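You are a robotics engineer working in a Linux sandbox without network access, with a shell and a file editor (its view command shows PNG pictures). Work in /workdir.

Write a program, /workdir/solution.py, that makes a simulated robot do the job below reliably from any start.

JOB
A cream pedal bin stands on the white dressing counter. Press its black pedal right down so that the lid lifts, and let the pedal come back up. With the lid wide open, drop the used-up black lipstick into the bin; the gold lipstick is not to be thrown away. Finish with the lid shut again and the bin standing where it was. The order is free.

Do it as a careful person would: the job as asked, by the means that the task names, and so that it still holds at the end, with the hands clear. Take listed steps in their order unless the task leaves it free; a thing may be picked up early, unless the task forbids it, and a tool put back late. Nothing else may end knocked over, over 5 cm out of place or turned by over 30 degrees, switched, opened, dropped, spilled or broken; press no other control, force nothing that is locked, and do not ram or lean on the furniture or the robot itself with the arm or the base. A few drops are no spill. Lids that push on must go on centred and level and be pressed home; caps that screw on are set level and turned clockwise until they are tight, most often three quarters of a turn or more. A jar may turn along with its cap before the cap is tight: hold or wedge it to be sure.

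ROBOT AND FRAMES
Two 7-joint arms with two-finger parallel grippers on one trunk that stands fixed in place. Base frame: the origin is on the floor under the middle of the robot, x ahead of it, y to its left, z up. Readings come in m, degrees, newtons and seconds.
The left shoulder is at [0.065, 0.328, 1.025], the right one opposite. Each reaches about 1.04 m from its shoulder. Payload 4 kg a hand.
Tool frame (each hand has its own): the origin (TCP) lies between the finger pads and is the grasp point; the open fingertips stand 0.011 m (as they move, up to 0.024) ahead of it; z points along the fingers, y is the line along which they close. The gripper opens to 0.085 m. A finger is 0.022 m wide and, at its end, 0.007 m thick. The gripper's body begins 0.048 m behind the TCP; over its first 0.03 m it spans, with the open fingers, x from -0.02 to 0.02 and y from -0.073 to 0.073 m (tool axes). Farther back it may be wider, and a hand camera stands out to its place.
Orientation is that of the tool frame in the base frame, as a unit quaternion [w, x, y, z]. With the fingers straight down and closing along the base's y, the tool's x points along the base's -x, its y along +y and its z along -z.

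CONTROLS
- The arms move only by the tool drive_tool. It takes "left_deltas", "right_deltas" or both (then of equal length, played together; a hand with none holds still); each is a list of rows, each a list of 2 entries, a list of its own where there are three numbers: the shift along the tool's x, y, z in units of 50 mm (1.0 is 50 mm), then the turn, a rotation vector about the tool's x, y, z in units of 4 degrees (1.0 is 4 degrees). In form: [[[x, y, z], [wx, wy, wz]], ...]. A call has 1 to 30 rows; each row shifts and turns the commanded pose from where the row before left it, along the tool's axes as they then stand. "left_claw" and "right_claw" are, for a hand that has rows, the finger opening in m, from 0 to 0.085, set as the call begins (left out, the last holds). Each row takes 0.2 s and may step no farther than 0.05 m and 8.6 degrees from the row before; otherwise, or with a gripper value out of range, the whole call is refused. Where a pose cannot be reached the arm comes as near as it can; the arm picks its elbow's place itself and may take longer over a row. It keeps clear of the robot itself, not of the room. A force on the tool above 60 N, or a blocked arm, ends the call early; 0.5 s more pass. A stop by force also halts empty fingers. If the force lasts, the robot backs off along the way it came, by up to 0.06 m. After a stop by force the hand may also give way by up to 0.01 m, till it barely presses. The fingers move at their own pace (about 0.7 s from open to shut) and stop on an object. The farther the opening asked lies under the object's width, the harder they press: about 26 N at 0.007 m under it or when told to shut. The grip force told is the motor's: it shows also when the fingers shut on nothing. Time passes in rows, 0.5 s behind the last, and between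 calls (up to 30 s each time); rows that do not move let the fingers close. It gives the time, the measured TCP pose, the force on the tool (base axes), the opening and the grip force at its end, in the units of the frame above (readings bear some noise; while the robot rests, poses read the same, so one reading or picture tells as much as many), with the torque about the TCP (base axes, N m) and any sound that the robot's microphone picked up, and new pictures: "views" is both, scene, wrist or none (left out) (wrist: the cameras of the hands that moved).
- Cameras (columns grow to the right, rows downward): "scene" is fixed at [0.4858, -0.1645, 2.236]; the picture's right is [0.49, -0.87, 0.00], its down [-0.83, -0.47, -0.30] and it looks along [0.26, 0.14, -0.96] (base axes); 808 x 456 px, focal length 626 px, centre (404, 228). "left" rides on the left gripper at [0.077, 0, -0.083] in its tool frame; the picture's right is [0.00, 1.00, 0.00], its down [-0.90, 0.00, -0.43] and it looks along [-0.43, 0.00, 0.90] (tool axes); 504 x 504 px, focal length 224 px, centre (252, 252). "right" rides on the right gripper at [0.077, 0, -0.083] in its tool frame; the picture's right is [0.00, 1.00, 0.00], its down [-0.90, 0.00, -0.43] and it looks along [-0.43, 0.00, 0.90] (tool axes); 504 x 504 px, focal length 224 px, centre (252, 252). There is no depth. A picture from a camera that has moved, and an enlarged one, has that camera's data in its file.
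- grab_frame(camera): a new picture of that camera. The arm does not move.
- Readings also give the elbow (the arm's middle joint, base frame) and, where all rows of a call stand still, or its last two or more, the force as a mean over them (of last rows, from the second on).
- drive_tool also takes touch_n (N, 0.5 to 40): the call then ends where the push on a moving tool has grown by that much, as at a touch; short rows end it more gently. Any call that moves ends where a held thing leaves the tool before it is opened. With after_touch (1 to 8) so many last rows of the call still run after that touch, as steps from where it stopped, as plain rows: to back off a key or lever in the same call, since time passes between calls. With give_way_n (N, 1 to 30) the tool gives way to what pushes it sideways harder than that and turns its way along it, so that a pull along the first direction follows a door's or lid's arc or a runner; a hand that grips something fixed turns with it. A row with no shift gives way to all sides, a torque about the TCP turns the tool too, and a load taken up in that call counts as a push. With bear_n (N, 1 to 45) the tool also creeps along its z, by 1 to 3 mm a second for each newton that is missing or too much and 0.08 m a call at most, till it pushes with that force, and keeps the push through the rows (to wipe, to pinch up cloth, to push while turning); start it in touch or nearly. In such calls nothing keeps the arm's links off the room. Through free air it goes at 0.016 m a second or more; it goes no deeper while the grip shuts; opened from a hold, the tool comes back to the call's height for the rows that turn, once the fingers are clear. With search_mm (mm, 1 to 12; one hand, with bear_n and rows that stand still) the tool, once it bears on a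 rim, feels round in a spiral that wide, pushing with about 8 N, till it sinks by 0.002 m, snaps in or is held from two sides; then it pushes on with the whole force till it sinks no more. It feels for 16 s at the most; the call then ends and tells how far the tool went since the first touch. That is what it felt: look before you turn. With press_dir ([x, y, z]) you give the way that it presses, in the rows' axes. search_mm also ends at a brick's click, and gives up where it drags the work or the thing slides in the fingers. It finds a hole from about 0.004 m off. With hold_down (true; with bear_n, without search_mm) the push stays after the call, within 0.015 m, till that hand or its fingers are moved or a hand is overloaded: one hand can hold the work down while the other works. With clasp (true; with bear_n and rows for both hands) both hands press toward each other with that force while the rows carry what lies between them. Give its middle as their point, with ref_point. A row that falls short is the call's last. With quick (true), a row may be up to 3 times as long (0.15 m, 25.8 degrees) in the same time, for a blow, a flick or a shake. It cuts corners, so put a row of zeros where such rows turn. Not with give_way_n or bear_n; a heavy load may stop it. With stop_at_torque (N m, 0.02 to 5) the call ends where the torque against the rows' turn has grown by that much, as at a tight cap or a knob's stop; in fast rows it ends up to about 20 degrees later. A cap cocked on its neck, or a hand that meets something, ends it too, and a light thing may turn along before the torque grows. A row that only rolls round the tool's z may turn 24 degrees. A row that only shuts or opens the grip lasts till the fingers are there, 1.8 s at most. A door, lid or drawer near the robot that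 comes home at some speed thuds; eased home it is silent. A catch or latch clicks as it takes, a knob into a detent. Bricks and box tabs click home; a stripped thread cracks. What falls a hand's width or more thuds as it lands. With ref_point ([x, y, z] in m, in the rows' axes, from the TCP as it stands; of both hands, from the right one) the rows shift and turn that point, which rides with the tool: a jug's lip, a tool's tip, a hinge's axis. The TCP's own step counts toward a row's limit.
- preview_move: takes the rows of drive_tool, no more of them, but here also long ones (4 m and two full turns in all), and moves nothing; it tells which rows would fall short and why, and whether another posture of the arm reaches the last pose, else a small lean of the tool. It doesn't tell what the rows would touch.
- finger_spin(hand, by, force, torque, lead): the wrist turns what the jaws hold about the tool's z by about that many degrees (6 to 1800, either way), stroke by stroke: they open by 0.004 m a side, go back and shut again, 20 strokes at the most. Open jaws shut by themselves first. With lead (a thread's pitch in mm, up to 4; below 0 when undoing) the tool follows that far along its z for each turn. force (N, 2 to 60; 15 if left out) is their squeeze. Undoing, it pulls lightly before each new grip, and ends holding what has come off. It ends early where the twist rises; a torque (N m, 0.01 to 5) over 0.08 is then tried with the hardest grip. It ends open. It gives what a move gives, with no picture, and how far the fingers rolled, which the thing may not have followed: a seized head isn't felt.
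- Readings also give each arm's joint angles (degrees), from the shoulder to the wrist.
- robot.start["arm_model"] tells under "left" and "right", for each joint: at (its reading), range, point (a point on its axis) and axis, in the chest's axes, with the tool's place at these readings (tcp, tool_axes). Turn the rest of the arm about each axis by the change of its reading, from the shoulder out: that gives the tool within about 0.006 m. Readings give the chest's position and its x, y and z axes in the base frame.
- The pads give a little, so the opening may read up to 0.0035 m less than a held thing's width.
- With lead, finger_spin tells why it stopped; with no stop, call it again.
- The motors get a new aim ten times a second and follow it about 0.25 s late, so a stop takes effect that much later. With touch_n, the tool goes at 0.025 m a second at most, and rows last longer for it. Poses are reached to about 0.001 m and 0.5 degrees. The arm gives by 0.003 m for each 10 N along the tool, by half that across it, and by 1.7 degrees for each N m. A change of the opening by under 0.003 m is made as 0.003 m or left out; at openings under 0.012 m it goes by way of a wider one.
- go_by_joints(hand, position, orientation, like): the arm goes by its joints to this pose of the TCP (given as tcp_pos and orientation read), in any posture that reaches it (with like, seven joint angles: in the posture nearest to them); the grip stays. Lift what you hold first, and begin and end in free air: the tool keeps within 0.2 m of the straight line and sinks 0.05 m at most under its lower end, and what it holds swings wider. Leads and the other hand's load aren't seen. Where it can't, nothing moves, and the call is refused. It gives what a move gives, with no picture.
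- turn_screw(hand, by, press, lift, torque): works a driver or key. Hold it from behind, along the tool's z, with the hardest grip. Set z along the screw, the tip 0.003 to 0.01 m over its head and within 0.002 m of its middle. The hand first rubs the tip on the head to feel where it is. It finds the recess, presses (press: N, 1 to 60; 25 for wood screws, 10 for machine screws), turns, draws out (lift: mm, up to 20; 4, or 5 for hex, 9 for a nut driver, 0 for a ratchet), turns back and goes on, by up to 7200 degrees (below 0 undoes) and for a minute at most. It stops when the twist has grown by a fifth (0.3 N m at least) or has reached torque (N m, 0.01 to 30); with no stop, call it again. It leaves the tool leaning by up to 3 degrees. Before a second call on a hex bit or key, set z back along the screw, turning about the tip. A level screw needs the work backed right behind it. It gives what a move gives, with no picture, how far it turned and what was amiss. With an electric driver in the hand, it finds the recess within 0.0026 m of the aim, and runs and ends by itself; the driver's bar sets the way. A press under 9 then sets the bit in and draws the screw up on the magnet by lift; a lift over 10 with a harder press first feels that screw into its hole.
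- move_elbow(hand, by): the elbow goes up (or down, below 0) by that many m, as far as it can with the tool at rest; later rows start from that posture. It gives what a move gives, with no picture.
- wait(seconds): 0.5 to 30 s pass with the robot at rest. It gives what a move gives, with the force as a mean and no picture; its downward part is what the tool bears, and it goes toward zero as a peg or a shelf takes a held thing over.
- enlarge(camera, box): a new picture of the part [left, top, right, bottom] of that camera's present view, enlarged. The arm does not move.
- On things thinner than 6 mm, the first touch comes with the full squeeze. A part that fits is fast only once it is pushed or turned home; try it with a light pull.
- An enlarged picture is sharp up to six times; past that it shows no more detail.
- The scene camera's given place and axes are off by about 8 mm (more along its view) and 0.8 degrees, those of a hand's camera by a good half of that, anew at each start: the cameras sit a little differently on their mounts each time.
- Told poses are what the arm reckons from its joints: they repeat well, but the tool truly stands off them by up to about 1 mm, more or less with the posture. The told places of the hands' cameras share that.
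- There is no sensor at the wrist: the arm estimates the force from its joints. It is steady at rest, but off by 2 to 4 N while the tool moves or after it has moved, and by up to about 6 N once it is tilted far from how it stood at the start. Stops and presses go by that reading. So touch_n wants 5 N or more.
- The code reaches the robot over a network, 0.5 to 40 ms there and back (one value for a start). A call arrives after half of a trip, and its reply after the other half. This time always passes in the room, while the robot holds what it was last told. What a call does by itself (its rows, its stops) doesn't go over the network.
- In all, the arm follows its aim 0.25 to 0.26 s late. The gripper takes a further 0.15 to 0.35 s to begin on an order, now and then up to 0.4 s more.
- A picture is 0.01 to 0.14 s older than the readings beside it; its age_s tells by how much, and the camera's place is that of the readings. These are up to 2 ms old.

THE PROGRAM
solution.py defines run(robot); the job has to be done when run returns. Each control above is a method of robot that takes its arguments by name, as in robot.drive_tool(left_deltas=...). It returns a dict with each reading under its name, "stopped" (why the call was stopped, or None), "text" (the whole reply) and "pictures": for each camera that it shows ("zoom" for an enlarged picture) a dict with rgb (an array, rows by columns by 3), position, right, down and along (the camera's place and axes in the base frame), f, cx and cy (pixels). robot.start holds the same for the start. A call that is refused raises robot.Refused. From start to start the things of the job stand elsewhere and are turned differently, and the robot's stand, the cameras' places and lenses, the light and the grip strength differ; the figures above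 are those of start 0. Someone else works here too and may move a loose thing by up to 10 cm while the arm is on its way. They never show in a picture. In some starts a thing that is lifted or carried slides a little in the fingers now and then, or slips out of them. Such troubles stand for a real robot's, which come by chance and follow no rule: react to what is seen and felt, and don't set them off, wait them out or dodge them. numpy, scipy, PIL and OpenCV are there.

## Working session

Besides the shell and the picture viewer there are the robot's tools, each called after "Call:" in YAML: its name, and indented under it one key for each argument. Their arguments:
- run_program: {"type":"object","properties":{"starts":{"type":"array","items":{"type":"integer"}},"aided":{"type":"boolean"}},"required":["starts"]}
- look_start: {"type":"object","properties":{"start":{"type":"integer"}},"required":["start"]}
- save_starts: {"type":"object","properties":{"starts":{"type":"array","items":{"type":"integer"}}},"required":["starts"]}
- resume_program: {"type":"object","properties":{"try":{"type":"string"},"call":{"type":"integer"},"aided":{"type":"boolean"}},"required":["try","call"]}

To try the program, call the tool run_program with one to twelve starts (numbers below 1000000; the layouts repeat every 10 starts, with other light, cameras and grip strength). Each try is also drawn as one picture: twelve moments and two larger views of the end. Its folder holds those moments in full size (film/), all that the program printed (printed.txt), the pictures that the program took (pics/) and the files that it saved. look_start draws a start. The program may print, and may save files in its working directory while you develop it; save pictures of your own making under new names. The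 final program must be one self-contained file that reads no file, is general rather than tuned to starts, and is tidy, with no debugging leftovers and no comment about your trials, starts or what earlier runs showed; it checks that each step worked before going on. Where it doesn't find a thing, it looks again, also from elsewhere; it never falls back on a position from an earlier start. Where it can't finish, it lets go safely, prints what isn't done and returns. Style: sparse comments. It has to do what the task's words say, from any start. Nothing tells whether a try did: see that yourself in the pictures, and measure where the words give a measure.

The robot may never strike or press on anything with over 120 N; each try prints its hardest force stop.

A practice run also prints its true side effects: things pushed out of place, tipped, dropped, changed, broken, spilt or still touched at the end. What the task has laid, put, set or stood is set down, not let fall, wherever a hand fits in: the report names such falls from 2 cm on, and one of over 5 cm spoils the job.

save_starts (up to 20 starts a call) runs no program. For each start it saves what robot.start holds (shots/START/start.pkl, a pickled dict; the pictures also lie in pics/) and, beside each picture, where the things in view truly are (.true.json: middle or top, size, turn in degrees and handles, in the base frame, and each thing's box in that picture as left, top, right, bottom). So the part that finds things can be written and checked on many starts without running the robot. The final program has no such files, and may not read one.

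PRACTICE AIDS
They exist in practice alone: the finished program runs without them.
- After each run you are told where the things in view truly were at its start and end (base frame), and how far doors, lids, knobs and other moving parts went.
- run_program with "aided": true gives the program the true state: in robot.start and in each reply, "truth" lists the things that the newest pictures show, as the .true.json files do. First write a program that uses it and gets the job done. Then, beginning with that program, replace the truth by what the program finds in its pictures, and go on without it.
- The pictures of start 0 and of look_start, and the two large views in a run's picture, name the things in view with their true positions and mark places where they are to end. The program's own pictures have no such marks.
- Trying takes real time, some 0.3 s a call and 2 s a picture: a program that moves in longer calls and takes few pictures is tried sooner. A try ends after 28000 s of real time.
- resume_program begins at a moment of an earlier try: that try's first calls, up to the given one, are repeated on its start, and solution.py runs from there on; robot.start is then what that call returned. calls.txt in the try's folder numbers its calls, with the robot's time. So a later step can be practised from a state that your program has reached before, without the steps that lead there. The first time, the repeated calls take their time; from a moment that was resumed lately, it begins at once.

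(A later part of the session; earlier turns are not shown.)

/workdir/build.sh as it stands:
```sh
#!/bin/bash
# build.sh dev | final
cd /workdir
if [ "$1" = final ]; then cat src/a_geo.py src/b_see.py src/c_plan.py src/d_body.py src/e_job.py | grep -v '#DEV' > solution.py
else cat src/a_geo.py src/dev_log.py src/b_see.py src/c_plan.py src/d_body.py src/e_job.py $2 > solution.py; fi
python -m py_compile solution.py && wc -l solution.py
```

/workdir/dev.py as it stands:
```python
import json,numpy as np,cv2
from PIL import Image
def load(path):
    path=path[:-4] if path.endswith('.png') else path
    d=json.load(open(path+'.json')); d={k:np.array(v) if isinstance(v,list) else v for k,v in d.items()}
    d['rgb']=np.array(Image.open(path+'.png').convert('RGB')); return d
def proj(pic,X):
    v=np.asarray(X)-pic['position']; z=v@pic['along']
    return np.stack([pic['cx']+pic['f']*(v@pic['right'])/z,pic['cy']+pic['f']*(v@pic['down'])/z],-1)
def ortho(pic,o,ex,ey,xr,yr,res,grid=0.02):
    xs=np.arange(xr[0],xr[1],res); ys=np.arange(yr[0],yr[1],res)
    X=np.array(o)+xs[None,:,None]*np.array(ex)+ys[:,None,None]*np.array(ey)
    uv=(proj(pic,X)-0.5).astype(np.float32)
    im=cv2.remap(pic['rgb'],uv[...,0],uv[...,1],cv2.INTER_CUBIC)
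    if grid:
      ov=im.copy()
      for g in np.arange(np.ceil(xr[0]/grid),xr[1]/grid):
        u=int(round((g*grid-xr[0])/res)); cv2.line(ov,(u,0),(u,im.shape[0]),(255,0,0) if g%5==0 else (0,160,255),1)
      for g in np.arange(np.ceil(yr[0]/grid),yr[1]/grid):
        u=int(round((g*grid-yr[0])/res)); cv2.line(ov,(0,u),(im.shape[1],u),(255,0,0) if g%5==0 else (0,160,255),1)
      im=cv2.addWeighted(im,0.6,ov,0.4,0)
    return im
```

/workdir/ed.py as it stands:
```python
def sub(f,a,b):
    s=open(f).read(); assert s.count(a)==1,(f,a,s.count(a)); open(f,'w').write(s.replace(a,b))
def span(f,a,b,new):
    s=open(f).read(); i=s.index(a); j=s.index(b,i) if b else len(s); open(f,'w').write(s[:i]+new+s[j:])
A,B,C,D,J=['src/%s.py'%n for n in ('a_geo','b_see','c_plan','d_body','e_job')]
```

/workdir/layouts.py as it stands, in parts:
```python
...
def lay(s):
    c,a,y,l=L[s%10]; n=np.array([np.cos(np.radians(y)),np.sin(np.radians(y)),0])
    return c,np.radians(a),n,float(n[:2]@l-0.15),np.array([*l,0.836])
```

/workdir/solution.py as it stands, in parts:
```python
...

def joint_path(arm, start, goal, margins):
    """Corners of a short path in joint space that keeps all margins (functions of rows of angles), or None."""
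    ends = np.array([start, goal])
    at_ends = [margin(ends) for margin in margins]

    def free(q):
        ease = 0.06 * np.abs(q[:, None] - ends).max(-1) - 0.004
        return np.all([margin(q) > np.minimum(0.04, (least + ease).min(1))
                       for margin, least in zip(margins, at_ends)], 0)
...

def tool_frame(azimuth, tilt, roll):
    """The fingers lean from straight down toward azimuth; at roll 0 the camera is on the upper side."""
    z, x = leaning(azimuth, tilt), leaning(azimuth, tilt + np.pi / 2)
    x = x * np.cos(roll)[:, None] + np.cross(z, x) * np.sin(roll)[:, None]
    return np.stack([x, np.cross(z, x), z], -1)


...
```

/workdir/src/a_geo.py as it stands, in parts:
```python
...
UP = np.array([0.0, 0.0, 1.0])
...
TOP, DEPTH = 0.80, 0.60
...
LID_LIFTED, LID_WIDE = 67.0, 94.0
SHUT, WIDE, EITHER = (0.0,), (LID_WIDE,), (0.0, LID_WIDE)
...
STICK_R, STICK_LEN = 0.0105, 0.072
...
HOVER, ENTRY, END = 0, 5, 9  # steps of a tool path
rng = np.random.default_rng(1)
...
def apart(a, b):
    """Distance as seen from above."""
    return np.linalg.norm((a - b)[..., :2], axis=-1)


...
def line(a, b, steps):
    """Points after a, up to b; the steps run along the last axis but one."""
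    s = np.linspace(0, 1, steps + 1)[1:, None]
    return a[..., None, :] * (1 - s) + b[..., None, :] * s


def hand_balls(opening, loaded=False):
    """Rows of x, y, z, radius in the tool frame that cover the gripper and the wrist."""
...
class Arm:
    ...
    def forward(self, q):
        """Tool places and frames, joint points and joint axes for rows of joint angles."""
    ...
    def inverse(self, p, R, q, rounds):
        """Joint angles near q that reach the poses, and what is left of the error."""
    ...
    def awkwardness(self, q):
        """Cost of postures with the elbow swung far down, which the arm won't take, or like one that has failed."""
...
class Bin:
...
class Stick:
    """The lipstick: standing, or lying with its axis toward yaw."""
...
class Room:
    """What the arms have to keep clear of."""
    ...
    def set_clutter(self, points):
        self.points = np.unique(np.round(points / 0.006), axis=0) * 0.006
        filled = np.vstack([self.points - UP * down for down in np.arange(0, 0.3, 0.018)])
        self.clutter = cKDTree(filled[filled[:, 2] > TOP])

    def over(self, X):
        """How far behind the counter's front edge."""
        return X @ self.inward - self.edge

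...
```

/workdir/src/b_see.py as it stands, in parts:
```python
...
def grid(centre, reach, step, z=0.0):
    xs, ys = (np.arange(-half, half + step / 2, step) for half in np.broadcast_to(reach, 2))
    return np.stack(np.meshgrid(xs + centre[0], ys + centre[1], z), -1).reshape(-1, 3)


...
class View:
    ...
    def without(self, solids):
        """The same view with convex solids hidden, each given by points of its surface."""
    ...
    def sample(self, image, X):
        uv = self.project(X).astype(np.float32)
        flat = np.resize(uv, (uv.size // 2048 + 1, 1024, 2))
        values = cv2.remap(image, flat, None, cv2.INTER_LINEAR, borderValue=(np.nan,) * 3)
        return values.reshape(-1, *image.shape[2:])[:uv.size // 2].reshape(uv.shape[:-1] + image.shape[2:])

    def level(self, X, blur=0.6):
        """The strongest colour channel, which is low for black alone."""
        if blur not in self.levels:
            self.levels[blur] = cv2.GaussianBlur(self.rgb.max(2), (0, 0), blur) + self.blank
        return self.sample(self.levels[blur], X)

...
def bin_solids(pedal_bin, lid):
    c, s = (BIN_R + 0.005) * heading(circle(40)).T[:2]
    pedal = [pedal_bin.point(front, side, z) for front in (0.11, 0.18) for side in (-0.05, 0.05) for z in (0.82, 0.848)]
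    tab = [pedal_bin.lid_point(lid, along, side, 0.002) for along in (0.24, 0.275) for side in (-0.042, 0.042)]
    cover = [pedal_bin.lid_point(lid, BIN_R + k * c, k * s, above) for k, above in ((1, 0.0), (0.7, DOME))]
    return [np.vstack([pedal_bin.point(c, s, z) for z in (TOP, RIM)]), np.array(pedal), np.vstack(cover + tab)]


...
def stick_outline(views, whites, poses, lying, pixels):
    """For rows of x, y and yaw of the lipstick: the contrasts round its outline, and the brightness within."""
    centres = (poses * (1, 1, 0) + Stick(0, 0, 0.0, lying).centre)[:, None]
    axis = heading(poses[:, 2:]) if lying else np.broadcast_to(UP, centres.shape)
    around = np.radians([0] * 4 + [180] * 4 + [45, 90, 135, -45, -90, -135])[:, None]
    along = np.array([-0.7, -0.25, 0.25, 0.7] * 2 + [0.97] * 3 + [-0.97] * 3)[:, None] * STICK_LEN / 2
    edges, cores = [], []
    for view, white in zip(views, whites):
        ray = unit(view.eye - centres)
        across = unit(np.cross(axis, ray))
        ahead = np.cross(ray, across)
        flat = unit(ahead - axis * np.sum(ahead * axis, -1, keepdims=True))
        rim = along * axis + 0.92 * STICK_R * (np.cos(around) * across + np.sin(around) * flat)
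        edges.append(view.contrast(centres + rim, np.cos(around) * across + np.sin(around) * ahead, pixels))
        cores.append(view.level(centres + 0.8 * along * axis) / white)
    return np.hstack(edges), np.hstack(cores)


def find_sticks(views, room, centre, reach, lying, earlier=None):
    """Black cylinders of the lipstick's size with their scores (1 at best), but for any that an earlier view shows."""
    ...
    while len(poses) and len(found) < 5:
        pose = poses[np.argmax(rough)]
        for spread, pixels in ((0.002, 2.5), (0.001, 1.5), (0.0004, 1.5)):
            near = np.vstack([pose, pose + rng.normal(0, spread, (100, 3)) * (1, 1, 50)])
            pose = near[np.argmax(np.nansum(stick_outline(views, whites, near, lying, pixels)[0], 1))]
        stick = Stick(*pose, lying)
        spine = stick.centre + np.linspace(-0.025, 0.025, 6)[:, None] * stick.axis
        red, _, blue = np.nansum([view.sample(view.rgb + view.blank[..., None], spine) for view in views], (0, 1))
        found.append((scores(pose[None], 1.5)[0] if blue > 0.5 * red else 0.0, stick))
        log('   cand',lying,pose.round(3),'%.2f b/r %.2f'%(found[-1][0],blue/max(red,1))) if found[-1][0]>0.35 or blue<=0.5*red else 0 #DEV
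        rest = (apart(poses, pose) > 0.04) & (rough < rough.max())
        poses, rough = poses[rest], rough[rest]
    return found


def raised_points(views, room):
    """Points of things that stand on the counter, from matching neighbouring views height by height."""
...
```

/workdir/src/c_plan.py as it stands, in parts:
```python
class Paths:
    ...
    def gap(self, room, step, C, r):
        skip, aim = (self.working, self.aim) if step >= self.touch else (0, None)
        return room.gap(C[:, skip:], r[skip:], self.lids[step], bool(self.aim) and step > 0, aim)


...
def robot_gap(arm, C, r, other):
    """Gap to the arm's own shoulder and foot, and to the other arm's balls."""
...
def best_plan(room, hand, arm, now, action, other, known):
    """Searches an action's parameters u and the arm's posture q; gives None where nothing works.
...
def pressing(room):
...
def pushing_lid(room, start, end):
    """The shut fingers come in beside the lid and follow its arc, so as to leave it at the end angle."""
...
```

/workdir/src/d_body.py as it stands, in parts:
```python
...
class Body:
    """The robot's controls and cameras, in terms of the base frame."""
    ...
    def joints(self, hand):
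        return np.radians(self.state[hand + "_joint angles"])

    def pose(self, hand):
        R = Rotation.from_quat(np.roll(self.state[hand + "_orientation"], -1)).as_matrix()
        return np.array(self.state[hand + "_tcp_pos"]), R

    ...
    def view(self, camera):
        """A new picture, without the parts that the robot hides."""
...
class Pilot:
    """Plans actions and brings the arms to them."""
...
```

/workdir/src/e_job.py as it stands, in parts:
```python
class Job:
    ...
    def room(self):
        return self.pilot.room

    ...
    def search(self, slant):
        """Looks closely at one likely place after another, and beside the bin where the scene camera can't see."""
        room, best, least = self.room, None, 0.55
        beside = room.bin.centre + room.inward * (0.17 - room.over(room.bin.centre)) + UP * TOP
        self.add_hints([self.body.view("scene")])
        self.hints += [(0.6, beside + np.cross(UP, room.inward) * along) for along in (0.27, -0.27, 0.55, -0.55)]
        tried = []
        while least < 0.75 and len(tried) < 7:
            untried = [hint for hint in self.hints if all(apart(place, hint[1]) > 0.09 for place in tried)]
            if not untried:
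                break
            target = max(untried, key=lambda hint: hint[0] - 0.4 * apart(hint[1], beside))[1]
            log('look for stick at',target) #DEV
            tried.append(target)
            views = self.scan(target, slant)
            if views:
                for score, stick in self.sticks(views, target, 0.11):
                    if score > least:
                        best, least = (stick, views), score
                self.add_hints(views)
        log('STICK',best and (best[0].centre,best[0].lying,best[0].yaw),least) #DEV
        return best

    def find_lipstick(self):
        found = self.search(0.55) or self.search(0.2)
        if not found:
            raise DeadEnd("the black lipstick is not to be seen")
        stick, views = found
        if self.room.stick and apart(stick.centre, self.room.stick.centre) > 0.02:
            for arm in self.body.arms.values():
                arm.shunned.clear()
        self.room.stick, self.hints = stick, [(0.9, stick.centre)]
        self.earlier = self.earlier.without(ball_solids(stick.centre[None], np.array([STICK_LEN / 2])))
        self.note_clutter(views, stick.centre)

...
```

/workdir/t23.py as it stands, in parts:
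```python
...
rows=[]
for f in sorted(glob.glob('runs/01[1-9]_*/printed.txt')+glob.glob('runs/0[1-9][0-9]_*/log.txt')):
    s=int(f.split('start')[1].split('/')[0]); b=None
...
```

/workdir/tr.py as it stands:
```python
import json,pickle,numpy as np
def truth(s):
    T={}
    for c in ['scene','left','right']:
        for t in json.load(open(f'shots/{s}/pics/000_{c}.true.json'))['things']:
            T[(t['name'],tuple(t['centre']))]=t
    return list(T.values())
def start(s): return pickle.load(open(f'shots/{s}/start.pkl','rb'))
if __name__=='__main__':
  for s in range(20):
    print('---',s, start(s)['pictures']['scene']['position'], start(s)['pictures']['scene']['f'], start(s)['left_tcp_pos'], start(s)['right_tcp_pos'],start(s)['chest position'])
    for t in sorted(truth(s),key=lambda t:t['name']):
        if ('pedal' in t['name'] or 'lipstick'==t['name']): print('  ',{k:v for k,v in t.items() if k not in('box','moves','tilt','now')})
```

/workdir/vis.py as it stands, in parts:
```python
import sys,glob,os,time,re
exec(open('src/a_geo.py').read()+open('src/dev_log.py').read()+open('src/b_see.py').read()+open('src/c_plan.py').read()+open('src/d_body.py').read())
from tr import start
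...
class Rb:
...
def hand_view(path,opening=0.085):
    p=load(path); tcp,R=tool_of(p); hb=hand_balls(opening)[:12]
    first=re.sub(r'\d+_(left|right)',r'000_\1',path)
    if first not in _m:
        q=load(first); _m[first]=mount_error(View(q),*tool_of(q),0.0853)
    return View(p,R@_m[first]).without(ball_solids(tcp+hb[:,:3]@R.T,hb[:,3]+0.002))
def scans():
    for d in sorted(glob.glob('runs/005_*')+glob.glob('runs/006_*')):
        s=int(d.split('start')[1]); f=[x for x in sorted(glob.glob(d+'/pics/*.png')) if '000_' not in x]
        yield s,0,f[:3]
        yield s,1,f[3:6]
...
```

```bash
cd /workdir && cat > t28.py <<'E'
exec(open('vis.py').read())
import pickle
def log(*a,**k): pass
def triples():
    for d in sorted(glob.glob('runs/01[1-5]_*')+glob.glob('runs/02[0-9]_*')):
        s=int(d.split('start')[1]); f=[x for x in sorted(glob.glob(d+'/pics/*.png')) if '000_' not in x and 'scene' not in x]
        n=[int(os.path.basename(x)[:3]) for x in f]; h=[os.path.basename(x)[4] for x in f]; i=0; k=0
        while i+2<len(f):
            if n[i+1]-n[i]==2 and n[i+2]-n[i+1]==2 and h[i]==h[i+1]==h[i+2] or (n[i+1]-n[i]<=3 and n[i+2]-n[i+1]<=3 and h[i]==h[i+1]==h[i+2]):
                yield d,s,k,f[i:i+3]; i+=3; k+=1
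            else: i+=1
def colour(views,stick):
    spine = stick.centre + np.linspace(-0.025, 0.025, 6)[:, None] * stick.axis
    return np.nanmean([view.sample(view.rgb + view.blank[..., None], spine) for view in views], (0, 1))
if __name__=='__main__':
  import warnings; warnings.simplefilter('ignore')
  for d,s,k,fs in triples():
    if k>1: continue
    c,a,n,e,l=lay(s); room=Room(Bin(*c,a),n,e); room.lids=WIDE if k else SHUT
    vs=[hand_view(x).without(bin_solids(room.bin,room.lids[-1])) for x in fs]
    sp=grid(l,0.25,0.01,TOP); sp=sp[(room.over(sp)>0)&(room.over(sp)<DEPTH)]
    W=np.nanpercentile([v.sample(v.rgb+v.blank[...,None],sp) for v in vs],60,axis=(0,1))
    out='%s %d white %s'%(d[5:],k,W.round())
    for name,p in (('black',l),('gold',l+0.14*np.cross(UP,n))):
        G=grid(p,0.008,0.001); ed,co=stick_outline(vs,[W.max()]*3,G,False,1.5)
        votes=np.clip(np.minimum(ed-0.1,0.6-co)/0.12,-1,1); sc=np.nansum(votes,1)/np.maximum(np.isfinite(votes).sum(1),0.7*42)
        b=np.argmax(np.nansum(ed,1)); col=colour(vs,Stick(*G[b],False))
        if np.isfinite(col[0]): out+=' | %s sc %.2f lev %.2f b/r %.2f rel %.2f'%(name,sc[b],col.max()/W.max(),col[2]/col[0],col[2]/col[0]/(W[2]/W[0]))
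    print(out)
E
python t28.py 2>&1 | tee out/t28.txt | awk 'NR%2==0' | cut -c1-150; python - <<'E'
import re,numpy as np
t=open('/workdir/out/t28.txt').read()
for n in('black','gold'):
    v=np.array(re.findall(n+r' sc (\S+) lev (\S+) b/r (\S+) rel (\S+)',t),float); print(n,len(v)); print(np.percentile(v,[0,5,25,50,75,95,100],axis=0).T.round(2))
E
```

```text
011_start40 1 white [245. 237. 202.] | black sc 0.71 lev 0.32 b/r 0.78 rel 0.94 | gold sc -0.30 lev 0.62 b/r 0.32 rel 0.39
011_start42 1 white [209. 196. 166.] | black sc 1.00 lev 0.26 b/r 0.78 rel 0.98 | gold sc -0.82 lev 0.77 b/r 0.28 rel 0.35
011_start43 1 white [227. 224. 199.] | black sc 0.57 lev 0.24 b/r 0.98 rel 1.11 | gold sc -0.34 lev 0.62 b/r 0.38 rel 0.44
011_start49 1 white [208. 188. 161.] | black sc 1.00 lev 0.27 b/r 0.79 rel 1.02 | gold sc -0.75 lev 0.80 b/r 0.33 rel 0.43
012_start51 1 white [181. 181. 168.] | black sc 0.95 lev 0.30 b/r 0.93 rel 1.01 | gold sc -0.81 lev 0.73 b/r 0.41 rel 0.44
012_start54 1 white [184. 174. 153.] | black sc 1.00 lev 0.25 b/r 0.83 rel 0.99 | gold sc -0.70 lev 0.72 b/r 0.32 rel 0.39
012_start55 1 white [nan nan nan]
012_start56 1 white [215. 200. 175.] | black sc 0.83 lev 0.30 b/r 0.84 rel 1.03 | gold sc -0.61 lev 0.71 b/r 0.38 rel 0.47
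012_start57 1 white [209. 191. 168.] | black sc 0.77 lev 0.32 b/r 0.84 rel 1.04 | gold sc -0.59 lev 0.71 b/r 0.35 rel 0.44
012_start58 1 white [243. 225. 197.] | black sc 1.00 lev 0.27 b/r 0.81 rel 1.00 | gold sc -0.96 lev 0.80 b/r 0.29 rel 0.36
013_start0 1 white [196. 177. 154.] | black sc 0.96 lev 0.28 b/r 0.77 rel 0.98 | gold sc -0.77 lev 0.73 b/r 0.37 rel 0.48
013_start1 1 white [226. 194. 160.] | black sc 0.91 lev 0.31 b/r 0.68 rel 0.96 | gold sc -0.71 lev 0.70 b/r 0.30 rel 0.43
013_start2 1 white [197. 187. 175.] | black sc 1.00 lev 0.26 b/r 0.92 rel 1.04 | gold sc -0.92 lev 0.80 b/r 0.36 rel 0.41
013_start4 1 white [164. 155. 140.] | black sc 1.00 lev 0.24 b/r 0.85 rel 1.00 | gold sc -0.57 lev 0.69 b/r 0.32 rel 0.38
014_start0 1 white [200. 180. 157.] | black sc 1.00 lev 0.28 b/r 0.79 rel 1.01 | gold sc -0.50 lev 0.63 b/r 0.31 rel 0.40
014_start1 1 white [245. 213. 175.] | black sc 1.00 lev 0.24 b/r 0.69 rel 0.97 | gold sc -0.55 lev 0.71 b/r 0.26 rel 0.37
014_start2 1 white [193. 184. 172.] | black sc 1.00 lev 0.25 b/r 0.92 rel 1.04 | gold sc -0.89 lev 0.78 b/r 0.33 rel 0.37
014_start4 1 white [170. 160. 146.] | black sc 1.00 lev 0.24 b/r 0.86 rel 1.00 | gold sc -0.42 lev 0.67 b/r 0.34 rel 0.39
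015_start3 1 white [192. 176. 154.] | black sc 0.99 lev 0.28 b/r 0.82 rel 1.03 | gold sc -0.62 lev 0.68 b/r 0.33 rel 0.41
015_start5 1 white [nan nan nan]
015_start7 1 white [210. 198. 169.] | black sc 1.00 lev 0.24 b/r 0.82 rel 1.02 | gold sc -0.17 lev 0.91 b/r 0.51 rel 0.63
015_start9 1 white [185. 169. 146.]
020_start15 1 white [236. 234. 223.] | black sc 0.99 lev 0.26 b/r 0.98 rel 1.03 | gold sc -0.88 lev 0.77 b/r 0.35 rel 0.37
020_start17 1 white [213. 205. 191.] | black sc 1.00 lev 0.28 b/r 0.91 rel 1.01 | gold sc -0.49 lev 0.68 b/r 0.34 rel 0.38
020_start19 1 white [210. 194. 169.] | black sc 1.00 lev 0.27 b/r 0.82 rel 1.02 | gold sc -0.66 lev 0.78 b/r 0.31 rel 0.39
020_start29 1 white [211. 211. 205.]
021_start264 1 white [195. 180. 157.] | black sc 1.00 lev 0.24 b/r 0.79 rel 0.99 | gold sc -0.50 lev 0.72 b/r 0.35 rel 0.43
021_start4471 1 white [198. 201. 187.] | black sc 1.00 lev 0.24 b/r 0.98 rel 1.04 | gold sc -0.40 lev 0.67 b/r 0.34 rel 0.36
021_start500006 1 white [200. 191. 175.] | black sc 1.00 lev 0.25 b/r 0.87 rel 1.00 | gold sc -0.50 lev 0.67 b/r 0.37 rel 0.43
021_start731204 1 white [249. 249. 229.] | black sc 1.00 lev 0.26 b/r 0.94 rel 1.02 | gold sc -0.34 lev 0.65 b/r 0.37 rel 0.40
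021_start88123 1 white [207. 204. 192.] | black sc 0.71 lev 0.25 b/r 1.00 rel 1.08 | gold sc -0.79 lev 0.77 b/r 0.39 rel 0.43
021_start913378 1 white [211. 215. 206.] | black sc 1.00 lev 0.27 b/r 1.04 rel 1.06 | gold sc -0.86 lev 0.76 b/r 0.38 rel 0.39
022_start13 1 white [197. 185. 159.] | black sc 0.85 lev 0.26 b/r 0.83 rel 1.03 | gold sc -0.49 lev 0.69 b/r 0.32 rel 0.40
022_start16 1 white [210. 189. 158.] | black sc 1.00 lev 0.27 b/r 0.76 rel 1.01 | gold sc -0.66 lev 0.75 b/r 0.30 rel 0.40
022_start18 1 white [153. 148. 136.] | black sc 1.00 lev 0.24 b/r 0.92 rel 1.03 | gold sc -0.86 lev 0.79 b/r 0.34 rel 0.38
022_start25 1 white [183. 181. 165.] | black sc 1.00 lev 0.25 b/r 0.93 rel 1.04 | gold sc -0.99 lev 0.80 b/r 0.34 rel 0.38
022_start27 1 white [195. 191. 173.] | black sc 0.99 lev 0.31 b/r 0.90 rel 1.02 | gold sc -0.62 lev 0.73 b/r 0.35 rel 0.40
022_start39 1 white [229. 214. 185.] | black sc 1.00 lev 0.27 b/r 0.83 rel 1.03 | gold sc -0.80 lev 0.78 b/r 0.32 rel 0.40
black 51
[[0.48 0.64 0.87 1.   1.   1.   1.  ]
 [0.21 0.22 0.25 0.27 0.3  0.33 0.37]
 [0.68 0.76 0.8  0.85 0.92 0.98 1.04]
 [0.94 0.96 1.   1.02 1.03 1.06 1.11]]
gold 52
[[-1.   -0.97 -0.82 -0.72 -0.54 -0.32 -0.14]
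 [ 0.62  0.64  0.71  0.76  0.78  0.8   0.91]
 [ 0.26  0.28  0.32  0.34  0.37  0.44  0.51]
 [ 0.34  0.35  0.38  0.4   0.44  0.51  0.63]]
```

```bash
cd /workdir && cat > t29.py <<'E'
exec(open('t28.py').read().split("if __name__")[0])
import warnings; warnings.simplefilter('ignore')
src=open('src/b_see.py').read().replace('blue > 0.5 * red','blue > 0.57 * red')
V={'old':src,
 'min':src.replace("view.level(centres + 0.8 * along * axis) / white","np.min([view.level(centres + 0.8 * along * axis + k * STICK_R * across) for k in (-0.45, 0, 0.45)], 0) / white"),
 'side':src.replace("view.level(centres + 0.8 * along * axis) / white","np.min([view.level(centres + 0.8 * along * axis + k * STICK_R * across) for k in (-0.4, 0.4)], 0) / white")}
T=list(triples())[int(sys.argv[1])::2]
for d,s,k,fs in T:
    if k==0: continue
    c,a,n,e,l=lay(s); room=Room(Bin(*c,a),n,e); room.lids=WIDE
    known=[l]+[np.r_[np.array(m.split(','),float)] for m in re.findall(r'STICK \(array\(\[(.*?)\]',open(d+('/log.txt' if os.path.exists(d+'/log.txt') else '/printed.txt')).read())]
    vs=[hand_view(x) for x in fs]
    for name,code in V.items():
        exec(code)
        def log(*a,**k): pass
        for lying in (False,True):
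            for sc,st in find_sticks(vs,room,room.bin.centre,0.8,lying):
                if sc>0.3: print(name,d[5:],k,int(lying),int(any(apart(st.centre,x)<0.03 for x in known)),int(any(apart(st.centre,x)<0.02 and abs(st.centre[2]-x[2])<0.01 for x in known)),'%.2f'%sc,'over %.2f along %.2f'%(room.over(st.centre),(st.centre-l)@np.cross(UP,n)),flush=True)
E
export OMP_NUM_THREADS=1 OPENBLAS_NUM_THREADS=1; (timeout 570 python t29.py 0 > o1 2>&1 &) ; timeout 570 python t29.py 1 > o2 2>&1; sleep 5; cat o1 o2 > out/t29.txt; python - <<'E'
import numpy as np
L=[l.split() for l in open('/workdir/out/t29.txt')]
for v in('old','min','side'):
  for ly in '01':
    t=sorted(float(l[6]) for l in L if l[0]==v and l[3]==ly and l[5]=='1'); f=sorted(((float(l[6]),l[8],l[10]) for l in L if l[0]==v and l[3]==ly and l[4]=='0'),reverse=True)
    print(v,'lying',ly,'true',len(t),t[:12]); print('      false',len(f),f[:9])
E
```

```text
old lying 0 true 58 [0.61, 0.63, 0.68, 0.73, 0.78, 0.78, 0.8, 0.82, 0.84, 0.85, 0.88, 0.91]
      false 22 [(0.7, '0.42', '0.17'), (0.67, '0.42', '0.17'), (0.66, '0.41', '-0.98'), (0.66, '0.37', '-1.02'), (0.62, '0.41', '-0.94'), (0.59, '0.43', '0.17'), (0.55, '0.42', '0.17'), (0.55, '0.37', '-1.04'), (0.55, '0.33', '-0.50')]
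old lying 1 true 7 [0.33, 0.49, 0.6, 0.68, 1.0, 1.0, 1.0]
      false 108 [(0.72, '0.29', '-0.13'), (0.7, '0.44', '0.19'), (0.7, '0.41', '-0.96'), (0.69, '0.21', '0.41'), (0.68, '0.42', '0.55'), (0.67, '0.20', '0.43'), (0.66, '0.29', '-0.13'), (0.66, '0.24', '0.42'), (0.65, '0.29', '-0.13')]
min lying 0 true 57 [0.62, 0.68, 0.71, 0.71, 0.71, 0.74, 0.75, 0.75, 0.78, 0.8, 0.88, 0.91]
      false 23 [(0.7, '0.42', '0.17'), (0.67, '0.42', '0.17'), (0.66, '0.37', '-1.02'), (0.65, '0.41', '-0.97'), (0.62, '0.41', '-0.94'), (0.59, '0.43', '0.17'), (0.57, '0.42', '0.18'), (0.56, '0.40', '-0.06'), (0.55, '0.37', '-1.04')]
min lying 1 true 7 [0.31, 0.61, 0.86, 0.96, 1.0, 1.0, 1.0]
      false 118 [(0.73, '0.29', '-0.13'), (0.71, '0.42', '0.55'), (0.7, '0.41', '-0.96'), (0.7, '0.24', '0.42'), (0.67, '0.20', '0.43'), (0.65, '0.44', '0.20'), (0.65, '0.38', '-1.06'), (0.65, '0.30', '-0.13'), (0.65, '0.29', '-0.13')]
side lying 0 true 57 [0.62, 0.65, 0.71, 0.71, 0.75, 0.75, 0.76, 0.77, 0.78, 0.78, 0.88, 0.9]
      false 21 [(0.69, '0.42', '0.17'), (0.67, '0.42', '0.17'), (0.66, '0.41', '-0.98'), (0.66, '0.37', '-1.02'), (0.62, '0.41', '-0.94'), (0.59, '0.43', '0.17'), (0.57, '0.43', '0.18'), (0.55, '0.40', '-0.06'), (0.55, '0.37', '-1.04')]
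side lying 1 true 7 [0.35, 0.61, 0.86, 0.97, 1.0, 1.0, 1.0]
      false 114 [(0.76, '0.42', '0.56'), (0.73, '0.44', '0.20'), (0.72, '0.29', '-0.13'), (0.69, '0.41', '-0.96'), (0.69, '0.21', '0.41'), (0.68, '0.42', '-1.01'), (0.67, '0.20', '0.43'), (0.65, '0.50', '0.59'), (0.65, '0.38', '-1.06')]
```

```bash
cd /workdir && python - <<'E'
from ed import *
sub(B,"blue > 0.5 * red else","blue > 0.57 * red else")
sub(B,"        cores.append(view.level(centres + 0.8 * along * axis) / white)\n",
"""        spine = centres + 0.8 * along * axis
        cores.append(np.min([view.level(spine + k * STICK_R * across) for k in (-0.45, 0, 0.45)], 0) / white)
""")
sub(B,"the contrasts round its outline, and the brightness within.","the contrasts round its outline, and its brightness but for glints.")
sub(J,'''                    if score > least:
''','''                    score += 0.15 * any(odds > 0.7 and apart(place, stick.centre) < 0.025 for odds, place in self.hints)
                    if score > least:
''')
sub(J,"        self.room.stick, self.hints = stick, [(0.9, stick.centre)]\n","        self.room.stick = stick\n")
E
cat > t30.py <<'E'
exec(open('t24.py').read().split("if __name__")[0])
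exec(open('new_path.py').read())
c,a,n,e,l=lay(9); room=Room(Bin(*c,a),n,e); body=Body(Rb(start(39))); pilot=Pilot(body); pilot.room=room
S={(s,k):f for s,k,f in scans()}
room.set_clutter(raised_points([hand_view(x) for x in S[9,0]],room))
body.state=dict(body.state); body.state['left_opening']=body.state['right_opening']=0.0
press=best_plan(room,'right',body.arms['right'],np.radians([135,-45,138,43,2,96,-17]),pressing(room),None,None)
other=body.balls('right',press.q[END]); arm=body.arms['left']; room.lids=(LID_LIFTED,)
now=arm.inverse(np.array([[0.2539,0.3363,1.1296]]),body.pose('left')[1][None],body.joints('left')[None],20)[0][0]
balls=hand_balls(0)
def clear(q):
    C,r=arm.balls(q,balls); return np.minimum(room.gap(C,r,room.lids),robot_gap(arm,C,r,other))
for i in range(int(sys.argv[1])):
    p=best_plan(room,'left',arm,now,pushing_lid(room,LID_LIFTED,91),other,None)
    if not p: continue
    out='cost %.1f q %s gap %.3f'%(p.cost,np.degrees(p.q[0]).round(),clear(p.q[:1])[0])
    for f in (joint_path,new_path):
        t=time.time(); path=f(arm,now,p.q[0],[clear]); 
        out+=' | %s %.1fs'%(path and '%d len %.1f'%(len(path),np.linalg.norm(np.diff(path,axis=0),axis=1).sum()),time.time()-t)
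    print(out,flush=True)
E
cat > new_path.py <<'E'
def new_path(arm, start, goal, margins):
    """Corners of a short path in joint space that keeps all margins (functions of rows of angles), or None."""
    ends, weights = np.array([start, goal]), np.array([1.5, 1.5, 1.2, 1.2, 0.8, 0.8, 0.3])
    at_ends, awkward = [margin(ends) for margin in margins], arm.awkwardness(ends).max() + 1

    def free(q):
        ease = 0.06 * np.abs(q[:, None] - ends).max(-1) - 0.004
        kept = [margin(q) > np.minimum(0.04, (least + ease).min(1)) for margin, least in zip(margins, at_ends)]
        return np.all(kept + [arm.awkwardness(q) < awkward], 0)

    def clear(a, b):
        return free(line(a, b, 2 + int(np.abs(a - b).max() / 0.04))).all()

    def grow(tree, targets):
        """Adds a branch toward each target, as far as it is free; gives the new tips."""
        nearest = cKDTree([way[-1] * weights for way in tree]).query(targets * weights)[1]
        tips = np.array([tree[k][-1] for k in nearest])
        branches = line(tips, tips + (targets - tips) / np.maximum(1, np.abs(targets - tips).max(1) / 0.6)[:, None], 15)
        lengths = np.cumprod(free(branches.reshape(-1, 7)).reshape(-1, 15), 1).sum(1)
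        tree += [tree[k] + [branch[n - 1]] for k, branch, n in zip(nearest, branches, lengths) if n > 1]

    def shortened(way):
        for _ in range(3):
            points, way = np.vstack([way[0]] + [line(a, b, 4) for a, b in zip(way, way[1:])])[::-1], []
            k = 0
            while k < len(points) - 1:
                way.append(points[k])
                k = next((n for n in range(len(points) - 1, k + 1, -1) if clear(points[k], points[n])), k + 1)
            way.append(points[-1])
        return way[::-1]

    if clear(start, goal):
        return [start, goal]
    outward, inward = [[start]], [[goal]]
    for spread in np.linspace(0.25, 1.2, 40):
        targets = start + (goal - start) * rng.uniform(-0.1, 1.1, (60, 1)) + rng.normal(0, spread, (60, 7))
        for tree in (outward, inward):
            grow(tree, np.clip(targets, arm.low + 0.25, arm.high - 0.25))
        ...
E
echo
```

```text
(no output)
```

```bash
cd /workdir && cat > new_path.py <<'E'
def new_path(arm, start, goal, margins):
    """Corners of a short path in joint space that keeps all margins (functions of rows of angles), or None."""
    ends, weights = np.array([start, goal]), np.array([1.5, 1.5, 1.2, 1.2, 0.8, 0.8, 0.3])
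    at_ends, awkward = [margin(ends) for margin in margins], arm.awkwardness(ends).max() + 1

    def free_share(a, b):
        """How much of each straight way from a to b can be gone."""
        steps = 2 + int(np.abs(a - b).max() / 0.04)
        q = line(a, b, steps).reshape(-1, 7)
        ease = 0.06 * np.abs(q[:, None] - ends).max(-1) - 0.004
        kept = [margin(q) > np.minimum(0.04, (least + ease).min(1)) for margin, least in zip(margins, at_ends)]
        return np.cumprod(np.all(kept + [arm.awkwardness(q) < awkward], 0).reshape(-1, steps), 1).mean(1)

    def length(way):
        return np.linalg.norm(np.diff(way, axis=0) * weights, axis=-1).sum(0)

    def grow(tree, vias):
        """Adds a branch toward each via to a list of ways; gives for each via the way that gets there, if any."""
        stems = [tree[k] for k in cKDTree([way[-1] * weights for way in tree]).query(vias * weights)[1]]
        tips = np.array([stem[-1] for stem in stems])
        shares = free_share(tips, vias)
        tree += [stem + [tip + 0.8 * share * (via - tip)] for stem, tip, share, via in zip(stems, tips, shares, vias) if share > 0.15]
        return [share == 1 and stem + [via] for stem, share, via in zip(stems, shares, vias)]

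    def shortened(way):
        far = max(np.flatnonzero(free_share(way[0], np.array(way[1:])) == 1), default=0) + 1
        return way[:1] + (shortened(way[far:]) if far < len(way) - 1 else way[far:])

    if free_share(start, goal) == 1:
        return [start, goal]
    outward, inward = [[start]], [[goal]]
    for spread in np.linspace(0.25, 1.2, 25):
        vias = start + (goal - start) * rng.uniform(0, 1, (300, 1)) + rng.normal(0, spread, (300, 7))
        vias = np.clip(vias, arm.low + 0.25, arm.high - 0.25)
        vias = vias[free_share(vias, vias) == 1][:80]
        ways = [a + b[-2::-1] for a, b in zip(grow(outward, vias), grow(inward, vias)) if a and b] if len(vias) else []
        if ways:
            return shortened(min(ways, key=length))
    return None
E
export OMP_NUM_THREADS=1 OPENBLAS_NUM_THREADS=1; timeout 550 python t30.py 16
```

```text
cost 7.2 q [ 77.  56. -14.  35.  99.  87.  15.] gap 0.027 | 3 len 4.5 0.7s | 4 len 3.9 0.8s
cost 9.3 q [ 72.  54. -18.  53. 101.  89.   6.] gap 0.026 | 3 len 4.0 0.8s | 4 len 4.3 1.4s
cost 8.7 q [ 75.  58. -22.  39. 114.  89.  14.] gap 0.034 | 3 len 4.0 0.5s | 4 len 4.3 0.8s
cost 8.5 q [ 77.  56. -13.  44. 102.  87.   3.] gap 0.022 | 3 len 4.4 0.7s | 4 len 4.0 1.5s
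cost 8.5 q [ 76.  60. -21.  31. 110.  93.   8.] gap 0.029 | 3 len 5.2 1.3s | 4 len 5.1 1.1s
cost 10.4 q [78. 56. -8. 33. 90. 80. 12.] gap 0.022 | 3 len 4.2 1.2s | 3 len 3.7 1.0s
cost 9.6 q [ 76.  50. -10.  60.  98.  86.  -2.] gap 0.023 | 3 len 3.7 0.7s | 4 len 3.8 1.1s
cost 11.4 q [ 74.  60. -36.  21. 113.  88.  37.] gap 0.044 | 3 len 3.9 0.2s | 3 len 3.9 0.4s
cost 10.2 q [ 77.  54. -11.  45.  96.  83.  12.] gap 0.023 | 3 len 3.7 0.9s | 4 len 4.6 1.8s
cost 9.8 q [ 76.  55. -12.  48. 100.  90. -13.] gap 0.024 | 3 len 3.9 0.6s | 3 len 4.7 2.7s
cost 8.1 q [ 78.  55. -13.  34.  93.  87.  19.] gap 0.023 | 3 len 3.8 0.5s | 3 len 4.5 0.4s
cost 11.6 q [ 75.  56. -22.  37. 105.  90.  27.] gap 0.034 | 4 len 3.6 0.2s | 4 len 5.1 1.6s
cost 8.0 q [ 68.  56. -37.  50. 123.  97.   6.] gap 0.033 | 3 len 3.9 0.2s | 4 len 3.9 0.8s
cost 9.7 q [ 73.  50. -16.  63. 113.  90. -15.] gap 0.020 | 3 len 3.8 0.0s | 3 len 3.8 0.4s
cost 7.8 q [ 71.  61. -42.  37. 129.  99.  12.] gap 0.037 | 3 len 3.8 0.0s | 3 len 3.9 0.4s
cost 9.1 q [ 68.  57. -42.  44. 121.  98.  20.] gap 0.025 | 3 len 3.6 0.0s | 3 len 3.8 0.3s
```

```bash
cd /workdir && python - <<'E'
s=open('t30.py').read()
s=s.replace("other=body.balls('right',press.q[END]);","ar=body.arms['right']; q0=np.radians([[135.,-45,138,43,2,96,-17]]); qe=ar.inverse(np.array([[0.742,-0.41,0.845]]),ar.forward(q0)[1],q0,20)[0][0]; other=body.balls('right',qe);")
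open('t30.py','w').write(s)
E
export OMP_NUM_THREADS=1 OPENBLAS_NUM_THREADS=1; timeout 550 python t30.py 12; grep -v cand runs/022_start39/log.txt | sed -n 75,100p | cut -c1-200; python -c "
from tr import start
print(start(39)['left_joint angles'],start(9)['left_joint angles'],start(19)['left_joint angles'],start(29)['left_joint angles'])"
```

```text
cost 12.5 q [  72.   67.   -3.   63.  -51. -103.  111.] gap 0.018 | None 1.6s | 4 len 5.0 1.1s
cost 10.4 q [ 68.  58. -46.  39. 126.  91.  -8.] gap 0.020 | 3 len 4.0 0.0s | 3 len 4.0 0.5s
cost 10.8 q [ 69.  52. -28.  53. 113.  88. -14.] gap 0.020 | 3 len 3.8 0.1s | 4 len 3.8 0.7s
cost 8.9 q [ 74.  54. -22.  48. 111.  93.  -9.] gap 0.015 | 3 len 3.7 0.0s | 3 len 3.7 0.5s
cost 9.4 q [ 70.  53. -27.  56. 117.  93.  -4.] gap 0.022 | 3 len 3.6 0.0s | 3 len 3.7 0.4s
cost 8.3 q [ 70.  55. -32.  42. 113.  92.   6.] gap 0.021 | 3 len 3.7 0.0s | 4 len 3.9 0.6s
cost 10.1 q [ 74.  59. -36.  26. 110.  94.  34.] gap 0.016 | 3 len 3.5 0.0s | 3 len 3.6 0.3s
cost 9.7 q [-111.  -50.  153.   49.  107.   86.   16.] gap 0.030 | None 1.3s | 5 len 9.2 5.9s
cost 10.5 q [ 62.  55. -44.  60. 124.  96.   7.] gap 0.027 | 4 len 3.8 0.3s | 4 len 3.7 0.6s
cost 10.2 q [ 68.  52. -35.  49. 112.  91.   4.] gap 0.026 | 4 len 3.6 0.2s | 3 len 3.7 0.4s
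cost 11.6 q [ 75.  67.   3.  64. 122. 101. 153.] gap 0.018 | None 1.0s | 3 len 3.4 1.9s
cost 9.7 q [ 81.  65.  14.  69. 114.  95. -51.] gap 0.017 | 3 len 4.7 0.8s | 4 len 5.1 10.1s
[316] swing left [ 74.  51. -17.  54. -77. -90.  32.] off [ 1. -0.  2. -0. -1.  1. -0.] [0.4638, -0.28, 1.2168] miss 0.0008 0.0 None  t=91.0 
[316] arrival cost 10.83735374932304 12.461038646012062 
[322] shift left [ 0.088 -0.022  0.003] [0.552, -0.302, 1.2186] [2.0, -5.7, -6.6] [0.14, -0.92, 0.76] 0.0 None  t=92.6 
[333] shift left [-0.03   0.04   0.023] [0.5212, -0.2631, 1.2432] [0.4, -5.9, -5.2] [0.05, -0.76, 0.7] 0.0 None  t=95.2 
[339] KEYS {'stopped': "stopped in row 4 (left hand): the force on the tool changed by as much as was asked; the commanded pose now lies on the row's line, as far along as the tool got", 'time': 97.0,
[339] shift left [-0.015  0.023  0.007] [0.5094, -0.2472, 1.2478] [1.3, -6.7, -5.6] [0.11, -1.04, 0.91] 0.0 stopped in row 4 (left hand): the force on the tool changed by as much as was asked; the com
[350] shift left [ 0.042 -0.055 -0.028] [0.5532, -0.3018, 1.2189] [1.6, -6.5, -5.5] [0.11, -0.94, 0.88] 0.0 None  t=99.8 
[356] shift left [-0.089  0.022 -0.002] [0.4653, -0.2798, 1.2174] [3.0, -5.6, -6.2] [0.16, -1.12, 0.66] 0.0 None  t=101.3 
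[357]    plan resting left cost 0.5 bias 0.0 awk 0.0 gap 0.131 tilt 53 
[357] travel left resting cost 0.5 3 
[368] swing left [  58.   40.  -44.   83. -110.  -95.   40.] off [ 1. -1.  1.  0. -1.  1.  0.] [0.3457, -0.1264, 1.032] miss 0.0007 0.0 None  t=104.6 
[377] swing left [  55.   14.  -23.   83. -119.  -95.   40.] off [-0.  0. -1. -0.  0. -0. -0.] [0.4205, 0.0439, 1.2341] miss 0.0005 0.0 None  t=106.6 
[384] swing left [  51.  -12.   -3.   82. -127.  -97.   40.] off [-3.  0. -2. -0. -1.  1.  1.] [0.3939, 0.2778, 1.3554] miss 0.0004 0.0 None  t=108.5 
[384] arrival cost 2.792140842289659e-13 0.5449691882524854 
[399] shift right [-0.    -0.001  0.09 ] [0.7414, -0.4095, 0.929] [2.5, -1.3, 0.3] [0.14, 0.21, 0.19] 0.0 None  t=112.9 
[407] shift right [-0.111 -0.074  0.176] [0.6305, -0.485, 1.1057] [2.7, 0.7, 1.6] [-0.19, 0.36, 0.16] 0.0 None  t=115.8 
[408] dark mouth 1.0 
[410] look for stick at [ 0.842 -0.151  0.836] 
[410]    plan looking left cost 1.0 bias 0.1 awk 0.0 gap 0.054 tilt 42 
[410]    plan looking right cost 1.4 bias 0.3 awk 0.0 gap 0.053 tilt 45 
[411]    plan resting right cost 0.5 bias 0.0 awk 0.0 gap 0.121 tilt 30 
[411] travel right resting cost 0.5 2 
[421] swing right [133. -17. 147.  71.  13.  97. -25.] off [-5. -1. -9.  0.  2.  1. -3.] [0.4384, -0.4977, 1.1474] miss 0.0007 0.0 None  t=119.3 
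[426] swing right [131.  12. 155. 100.  25.  98. -32.] off [-9.  2. -6.  0. -2. -1.  3.] [0.2074, -0.4971, 1.1715] miss 0.0005 0.0 None  t=121.4 
[426] arrival cost 8.387021647552331e-14 0.5318344462835493 
[426] travel left looking cost 1.0 2 
[109.0, -33.2, 66.5, 92.8, 30.7, 100.1, 139.5] [109.1, -33.3, 66.6, 92.8, 30.7, 100.1, 139.5] [109.1, -33.3, 66.5, 92.7, 30.8, 100.2, 139.4] [109.1, -33.2, 66.6, 92.8, 30.7, 100.2, 139.5]
```

```bash
cd /workdir && python - <<'E'
from ed import *
new=open('new_path.py').read().replace('def new_path','def joint_path')
new=new.replace('''        shares = free_share(tips, vias)
        tree += [stem + [tip + 0.8 * share * (via - tip)] for stem, tip, share, via in zip(stems, tips, shares, vias) if share > 0.15]
''','''        shares = free_share(tips, vias)
        tips += 0.8 * shares[:, None] * (vias - tips)
        tree += [stem + [tip] for stem, tip, share in zip(stems, tips, shares) if share > 0.15]
''').replace('''        ways = [a + b[-2::-1] for a, b in zip(grow(outward, vias), grow(inward, vias)) if a and b] if len(vias) else []
''','''        halves = zip(grow(outward, vias), grow(inward, vias)) if len(vias) else ()
        ways = [first + last[-2::-1] for first, last in halves if first and last]
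''')
span(C,"def joint_path(","\n\ndef tool_frame",new)
E
./build.sh final; awk 'length>120{print FILENAME": "FNR": "length}' solution.py; python -m pyflakes solution.py 2>/dev/null; sed -n '/^def joint_path/,/^def tool_frame/p' solution.py
```

```text
1312 solution.py
solution.py: 218: 121
solution.py: 1015: 122
solution.py: 1135: 124
def joint_path(arm, start, goal, margins):
    """Corners of a short path in joint space that keeps all margins (functions of rows of angles), or None."""
    ends, weights = np.array([start, goal]), np.array([1.5, 1.5, 1.2, 1.2, 0.8, 0.8, 0.3])
    at_ends, awkward = [margin(ends) for margin in margins], arm.awkwardness(ends).max() + 1

    def free_share(a, b):
        """How much of each straight way from a to b can be gone."""
        steps = 2 + int(np.abs(a - b).max() / 0.04)
        q = line(a, b, steps).reshape(-1, 7)
        ease = 0.06 * np.abs(q[:, None] - ends).max(-1) - 0.004
        kept = [margin(q) > np.minimum(0.04, (least + ease).min(1)) for margin, least in zip(margins, at_ends)]
        return np.cumprod(np.all(kept + [arm.awkwardness(q) < awkward], 0).reshape(-1, steps), 1).mean(1)

    def length(way):
        return np.linalg.norm(np.diff(way, axis=0) * weights, axis=-1).sum(0)

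    def grow(tree, vias):
        """Adds a branch toward each via to a list of ways; gives for each via the way that gets there, if any."""
        stems = [tree[k] for k in cKDTree([way[-1] * weights for way in tree]).query(vias * weights)[1]]
        tips = np.array([stem[-1] for stem in stems])
        shares = free_share(tips, vias)
        tips += 0.8 * shares[:, None] * (vias - tips)
        tree += [stem + [tip] for stem, tip, share in zip(stems, tips, shares) if share > 0.15]
        return [share == 1 and stem + [via] for stem, share, via in zip(stems, shares, vias)]

    def shortened(way):
        far = max(np.flatnonzero(free_share(way[0], np.array(way[1:])) == 1), default=0) + 1
        return way[:1] + (shortened(way[far:]) if far < len(way) - 1 else way[far:])

    if free_share(start, goal) == 1:
        return [start, goal]
    outward, inward = [[start]], [[goal]]
    for spread in np.linspace(0.25, 1.2, 25):
        vias = start + (goal - start) * rng.uniform(0, 1, (300, 1)) + rng.normal(0, spread, (300, 7))
        vias = np.clip(vias, arm.low + 0.25, arm.high - 0.25)
        vias = vias[free_share(vias, vias) == 1][:80]
        halves = zip(grow(outward, vias), grow(inward, vias)) if len(vias) else ()
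        ways = [first + last[-2::-1] for first, last in halves if first and last]
        if ways:
            return shortened(min(ways, key=length))
    return None


def tool_frame(azimuth, tilt, roll):
```

```bash
cd /workdir && for d in runs/02[0-2]_* runs/01[345]_*; do grep '\] press' $d/log.txt | awk -v d=$d '{z[NR]=$(NF-1); f[NR]=$NF} END{printf "%s n=%d first %.4f %.1f last %.4f %.1f\n", d, NR, z[1], f[1], z[NR], f[NR]}'; done; sed -n '218p;1015p;1135p' solution.py
```

```text
runs/020_start15 n=7 first 0.0094 12.0 last -0.0042 14.3
runs/020_start17 n=5 first 0.0098 10.4 last -0.0007 10.0
runs/020_start19 n=7 first 0.0116 12.5 last -0.0038 13.5
runs/020_start29 n=7 first 0.0132 15.1 last -0.0035 13.4
runs/021_start264 n=6 first 0.0130 10.6 last 0.0003 11.4
runs/021_start4471 n=5 first 0.0090 11.7 last 0.0001 13.7
runs/021_start500006 n=5 first 0.0099 8.1 last -0.0002 9.3
runs/021_start731204 n=7 first 0.0149 11.9 last -0.0016 10.4
runs/021_start88123 n=6 first 0.0112 10.4 last -0.0025 10.4
runs/021_start913378 n=4 first 0.0068 7.3 last 0.0007 8.6
runs/022_start13 n=7 first 0.0121 10.7 last -0.0043 9.3
runs/022_start16 n=6 first 0.0142 10.4 last -0.0016 6.2
runs/022_start18 n=5 first 0.0076 10.4 last -0.0022 8.3
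runs/022_start25 n=5 first 0.0081 11.6 last -0.0013 12.5
runs/022_start27 n=5 first 0.0104 12.0 last -0.0002 12.2
runs/022_start39 n=7 first 0.0119 15.0 last -0.0034 13.0
runs/013_start0 n=5 first 0.0105 10.9 last 0.0001 10.6
runs/013_start1 n=5 first 0.0092 11.4 last -0.0006 10.9
runs/013_start2 n=4 first 0.0061 8.7 last 0.0007 12.6
runs/013_start4 n=6 first 0.0137 12.0 last -0.0009 9.9
runs/014_start0 n=5 first 0.0085 9.6 last -0.0003 12.4
runs/014_start1 n=5 first 0.0089 9.6 last -0.0003 11.9
runs/014_start2 n=4 first 0.0059 9.7 last 0.0004 13.5
runs/014_start4 n=6 first 0.0130 11.8 last -0.0009 11.2
runs/015_start3 n=11 first 0.0091 13.3 last -0.0009 13.3
runs/015_start5 n=11 first 0.0087 11.5 last -0.0006 14.5
runs/015_start7 n=11 first 0.0120 10.7 last -0.0001 12.9
runs/015_start9 n=14 first 0.0124 12.2 last -0.0046 10.4
        gaps = [np.minimum.reduce(parts) - self.doubt, DEPTH - over, outside(CUPBOARD_FRONT - over, CUPBOARD_BOTTOM - z),
        """The bin as the scene camera shows it, with the hands out of the way; failing that, as the hands' cameras do."""
        """Likely lipsticks, best first; one that has fallen or been handled can't be a dark thing that was there before."""
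```

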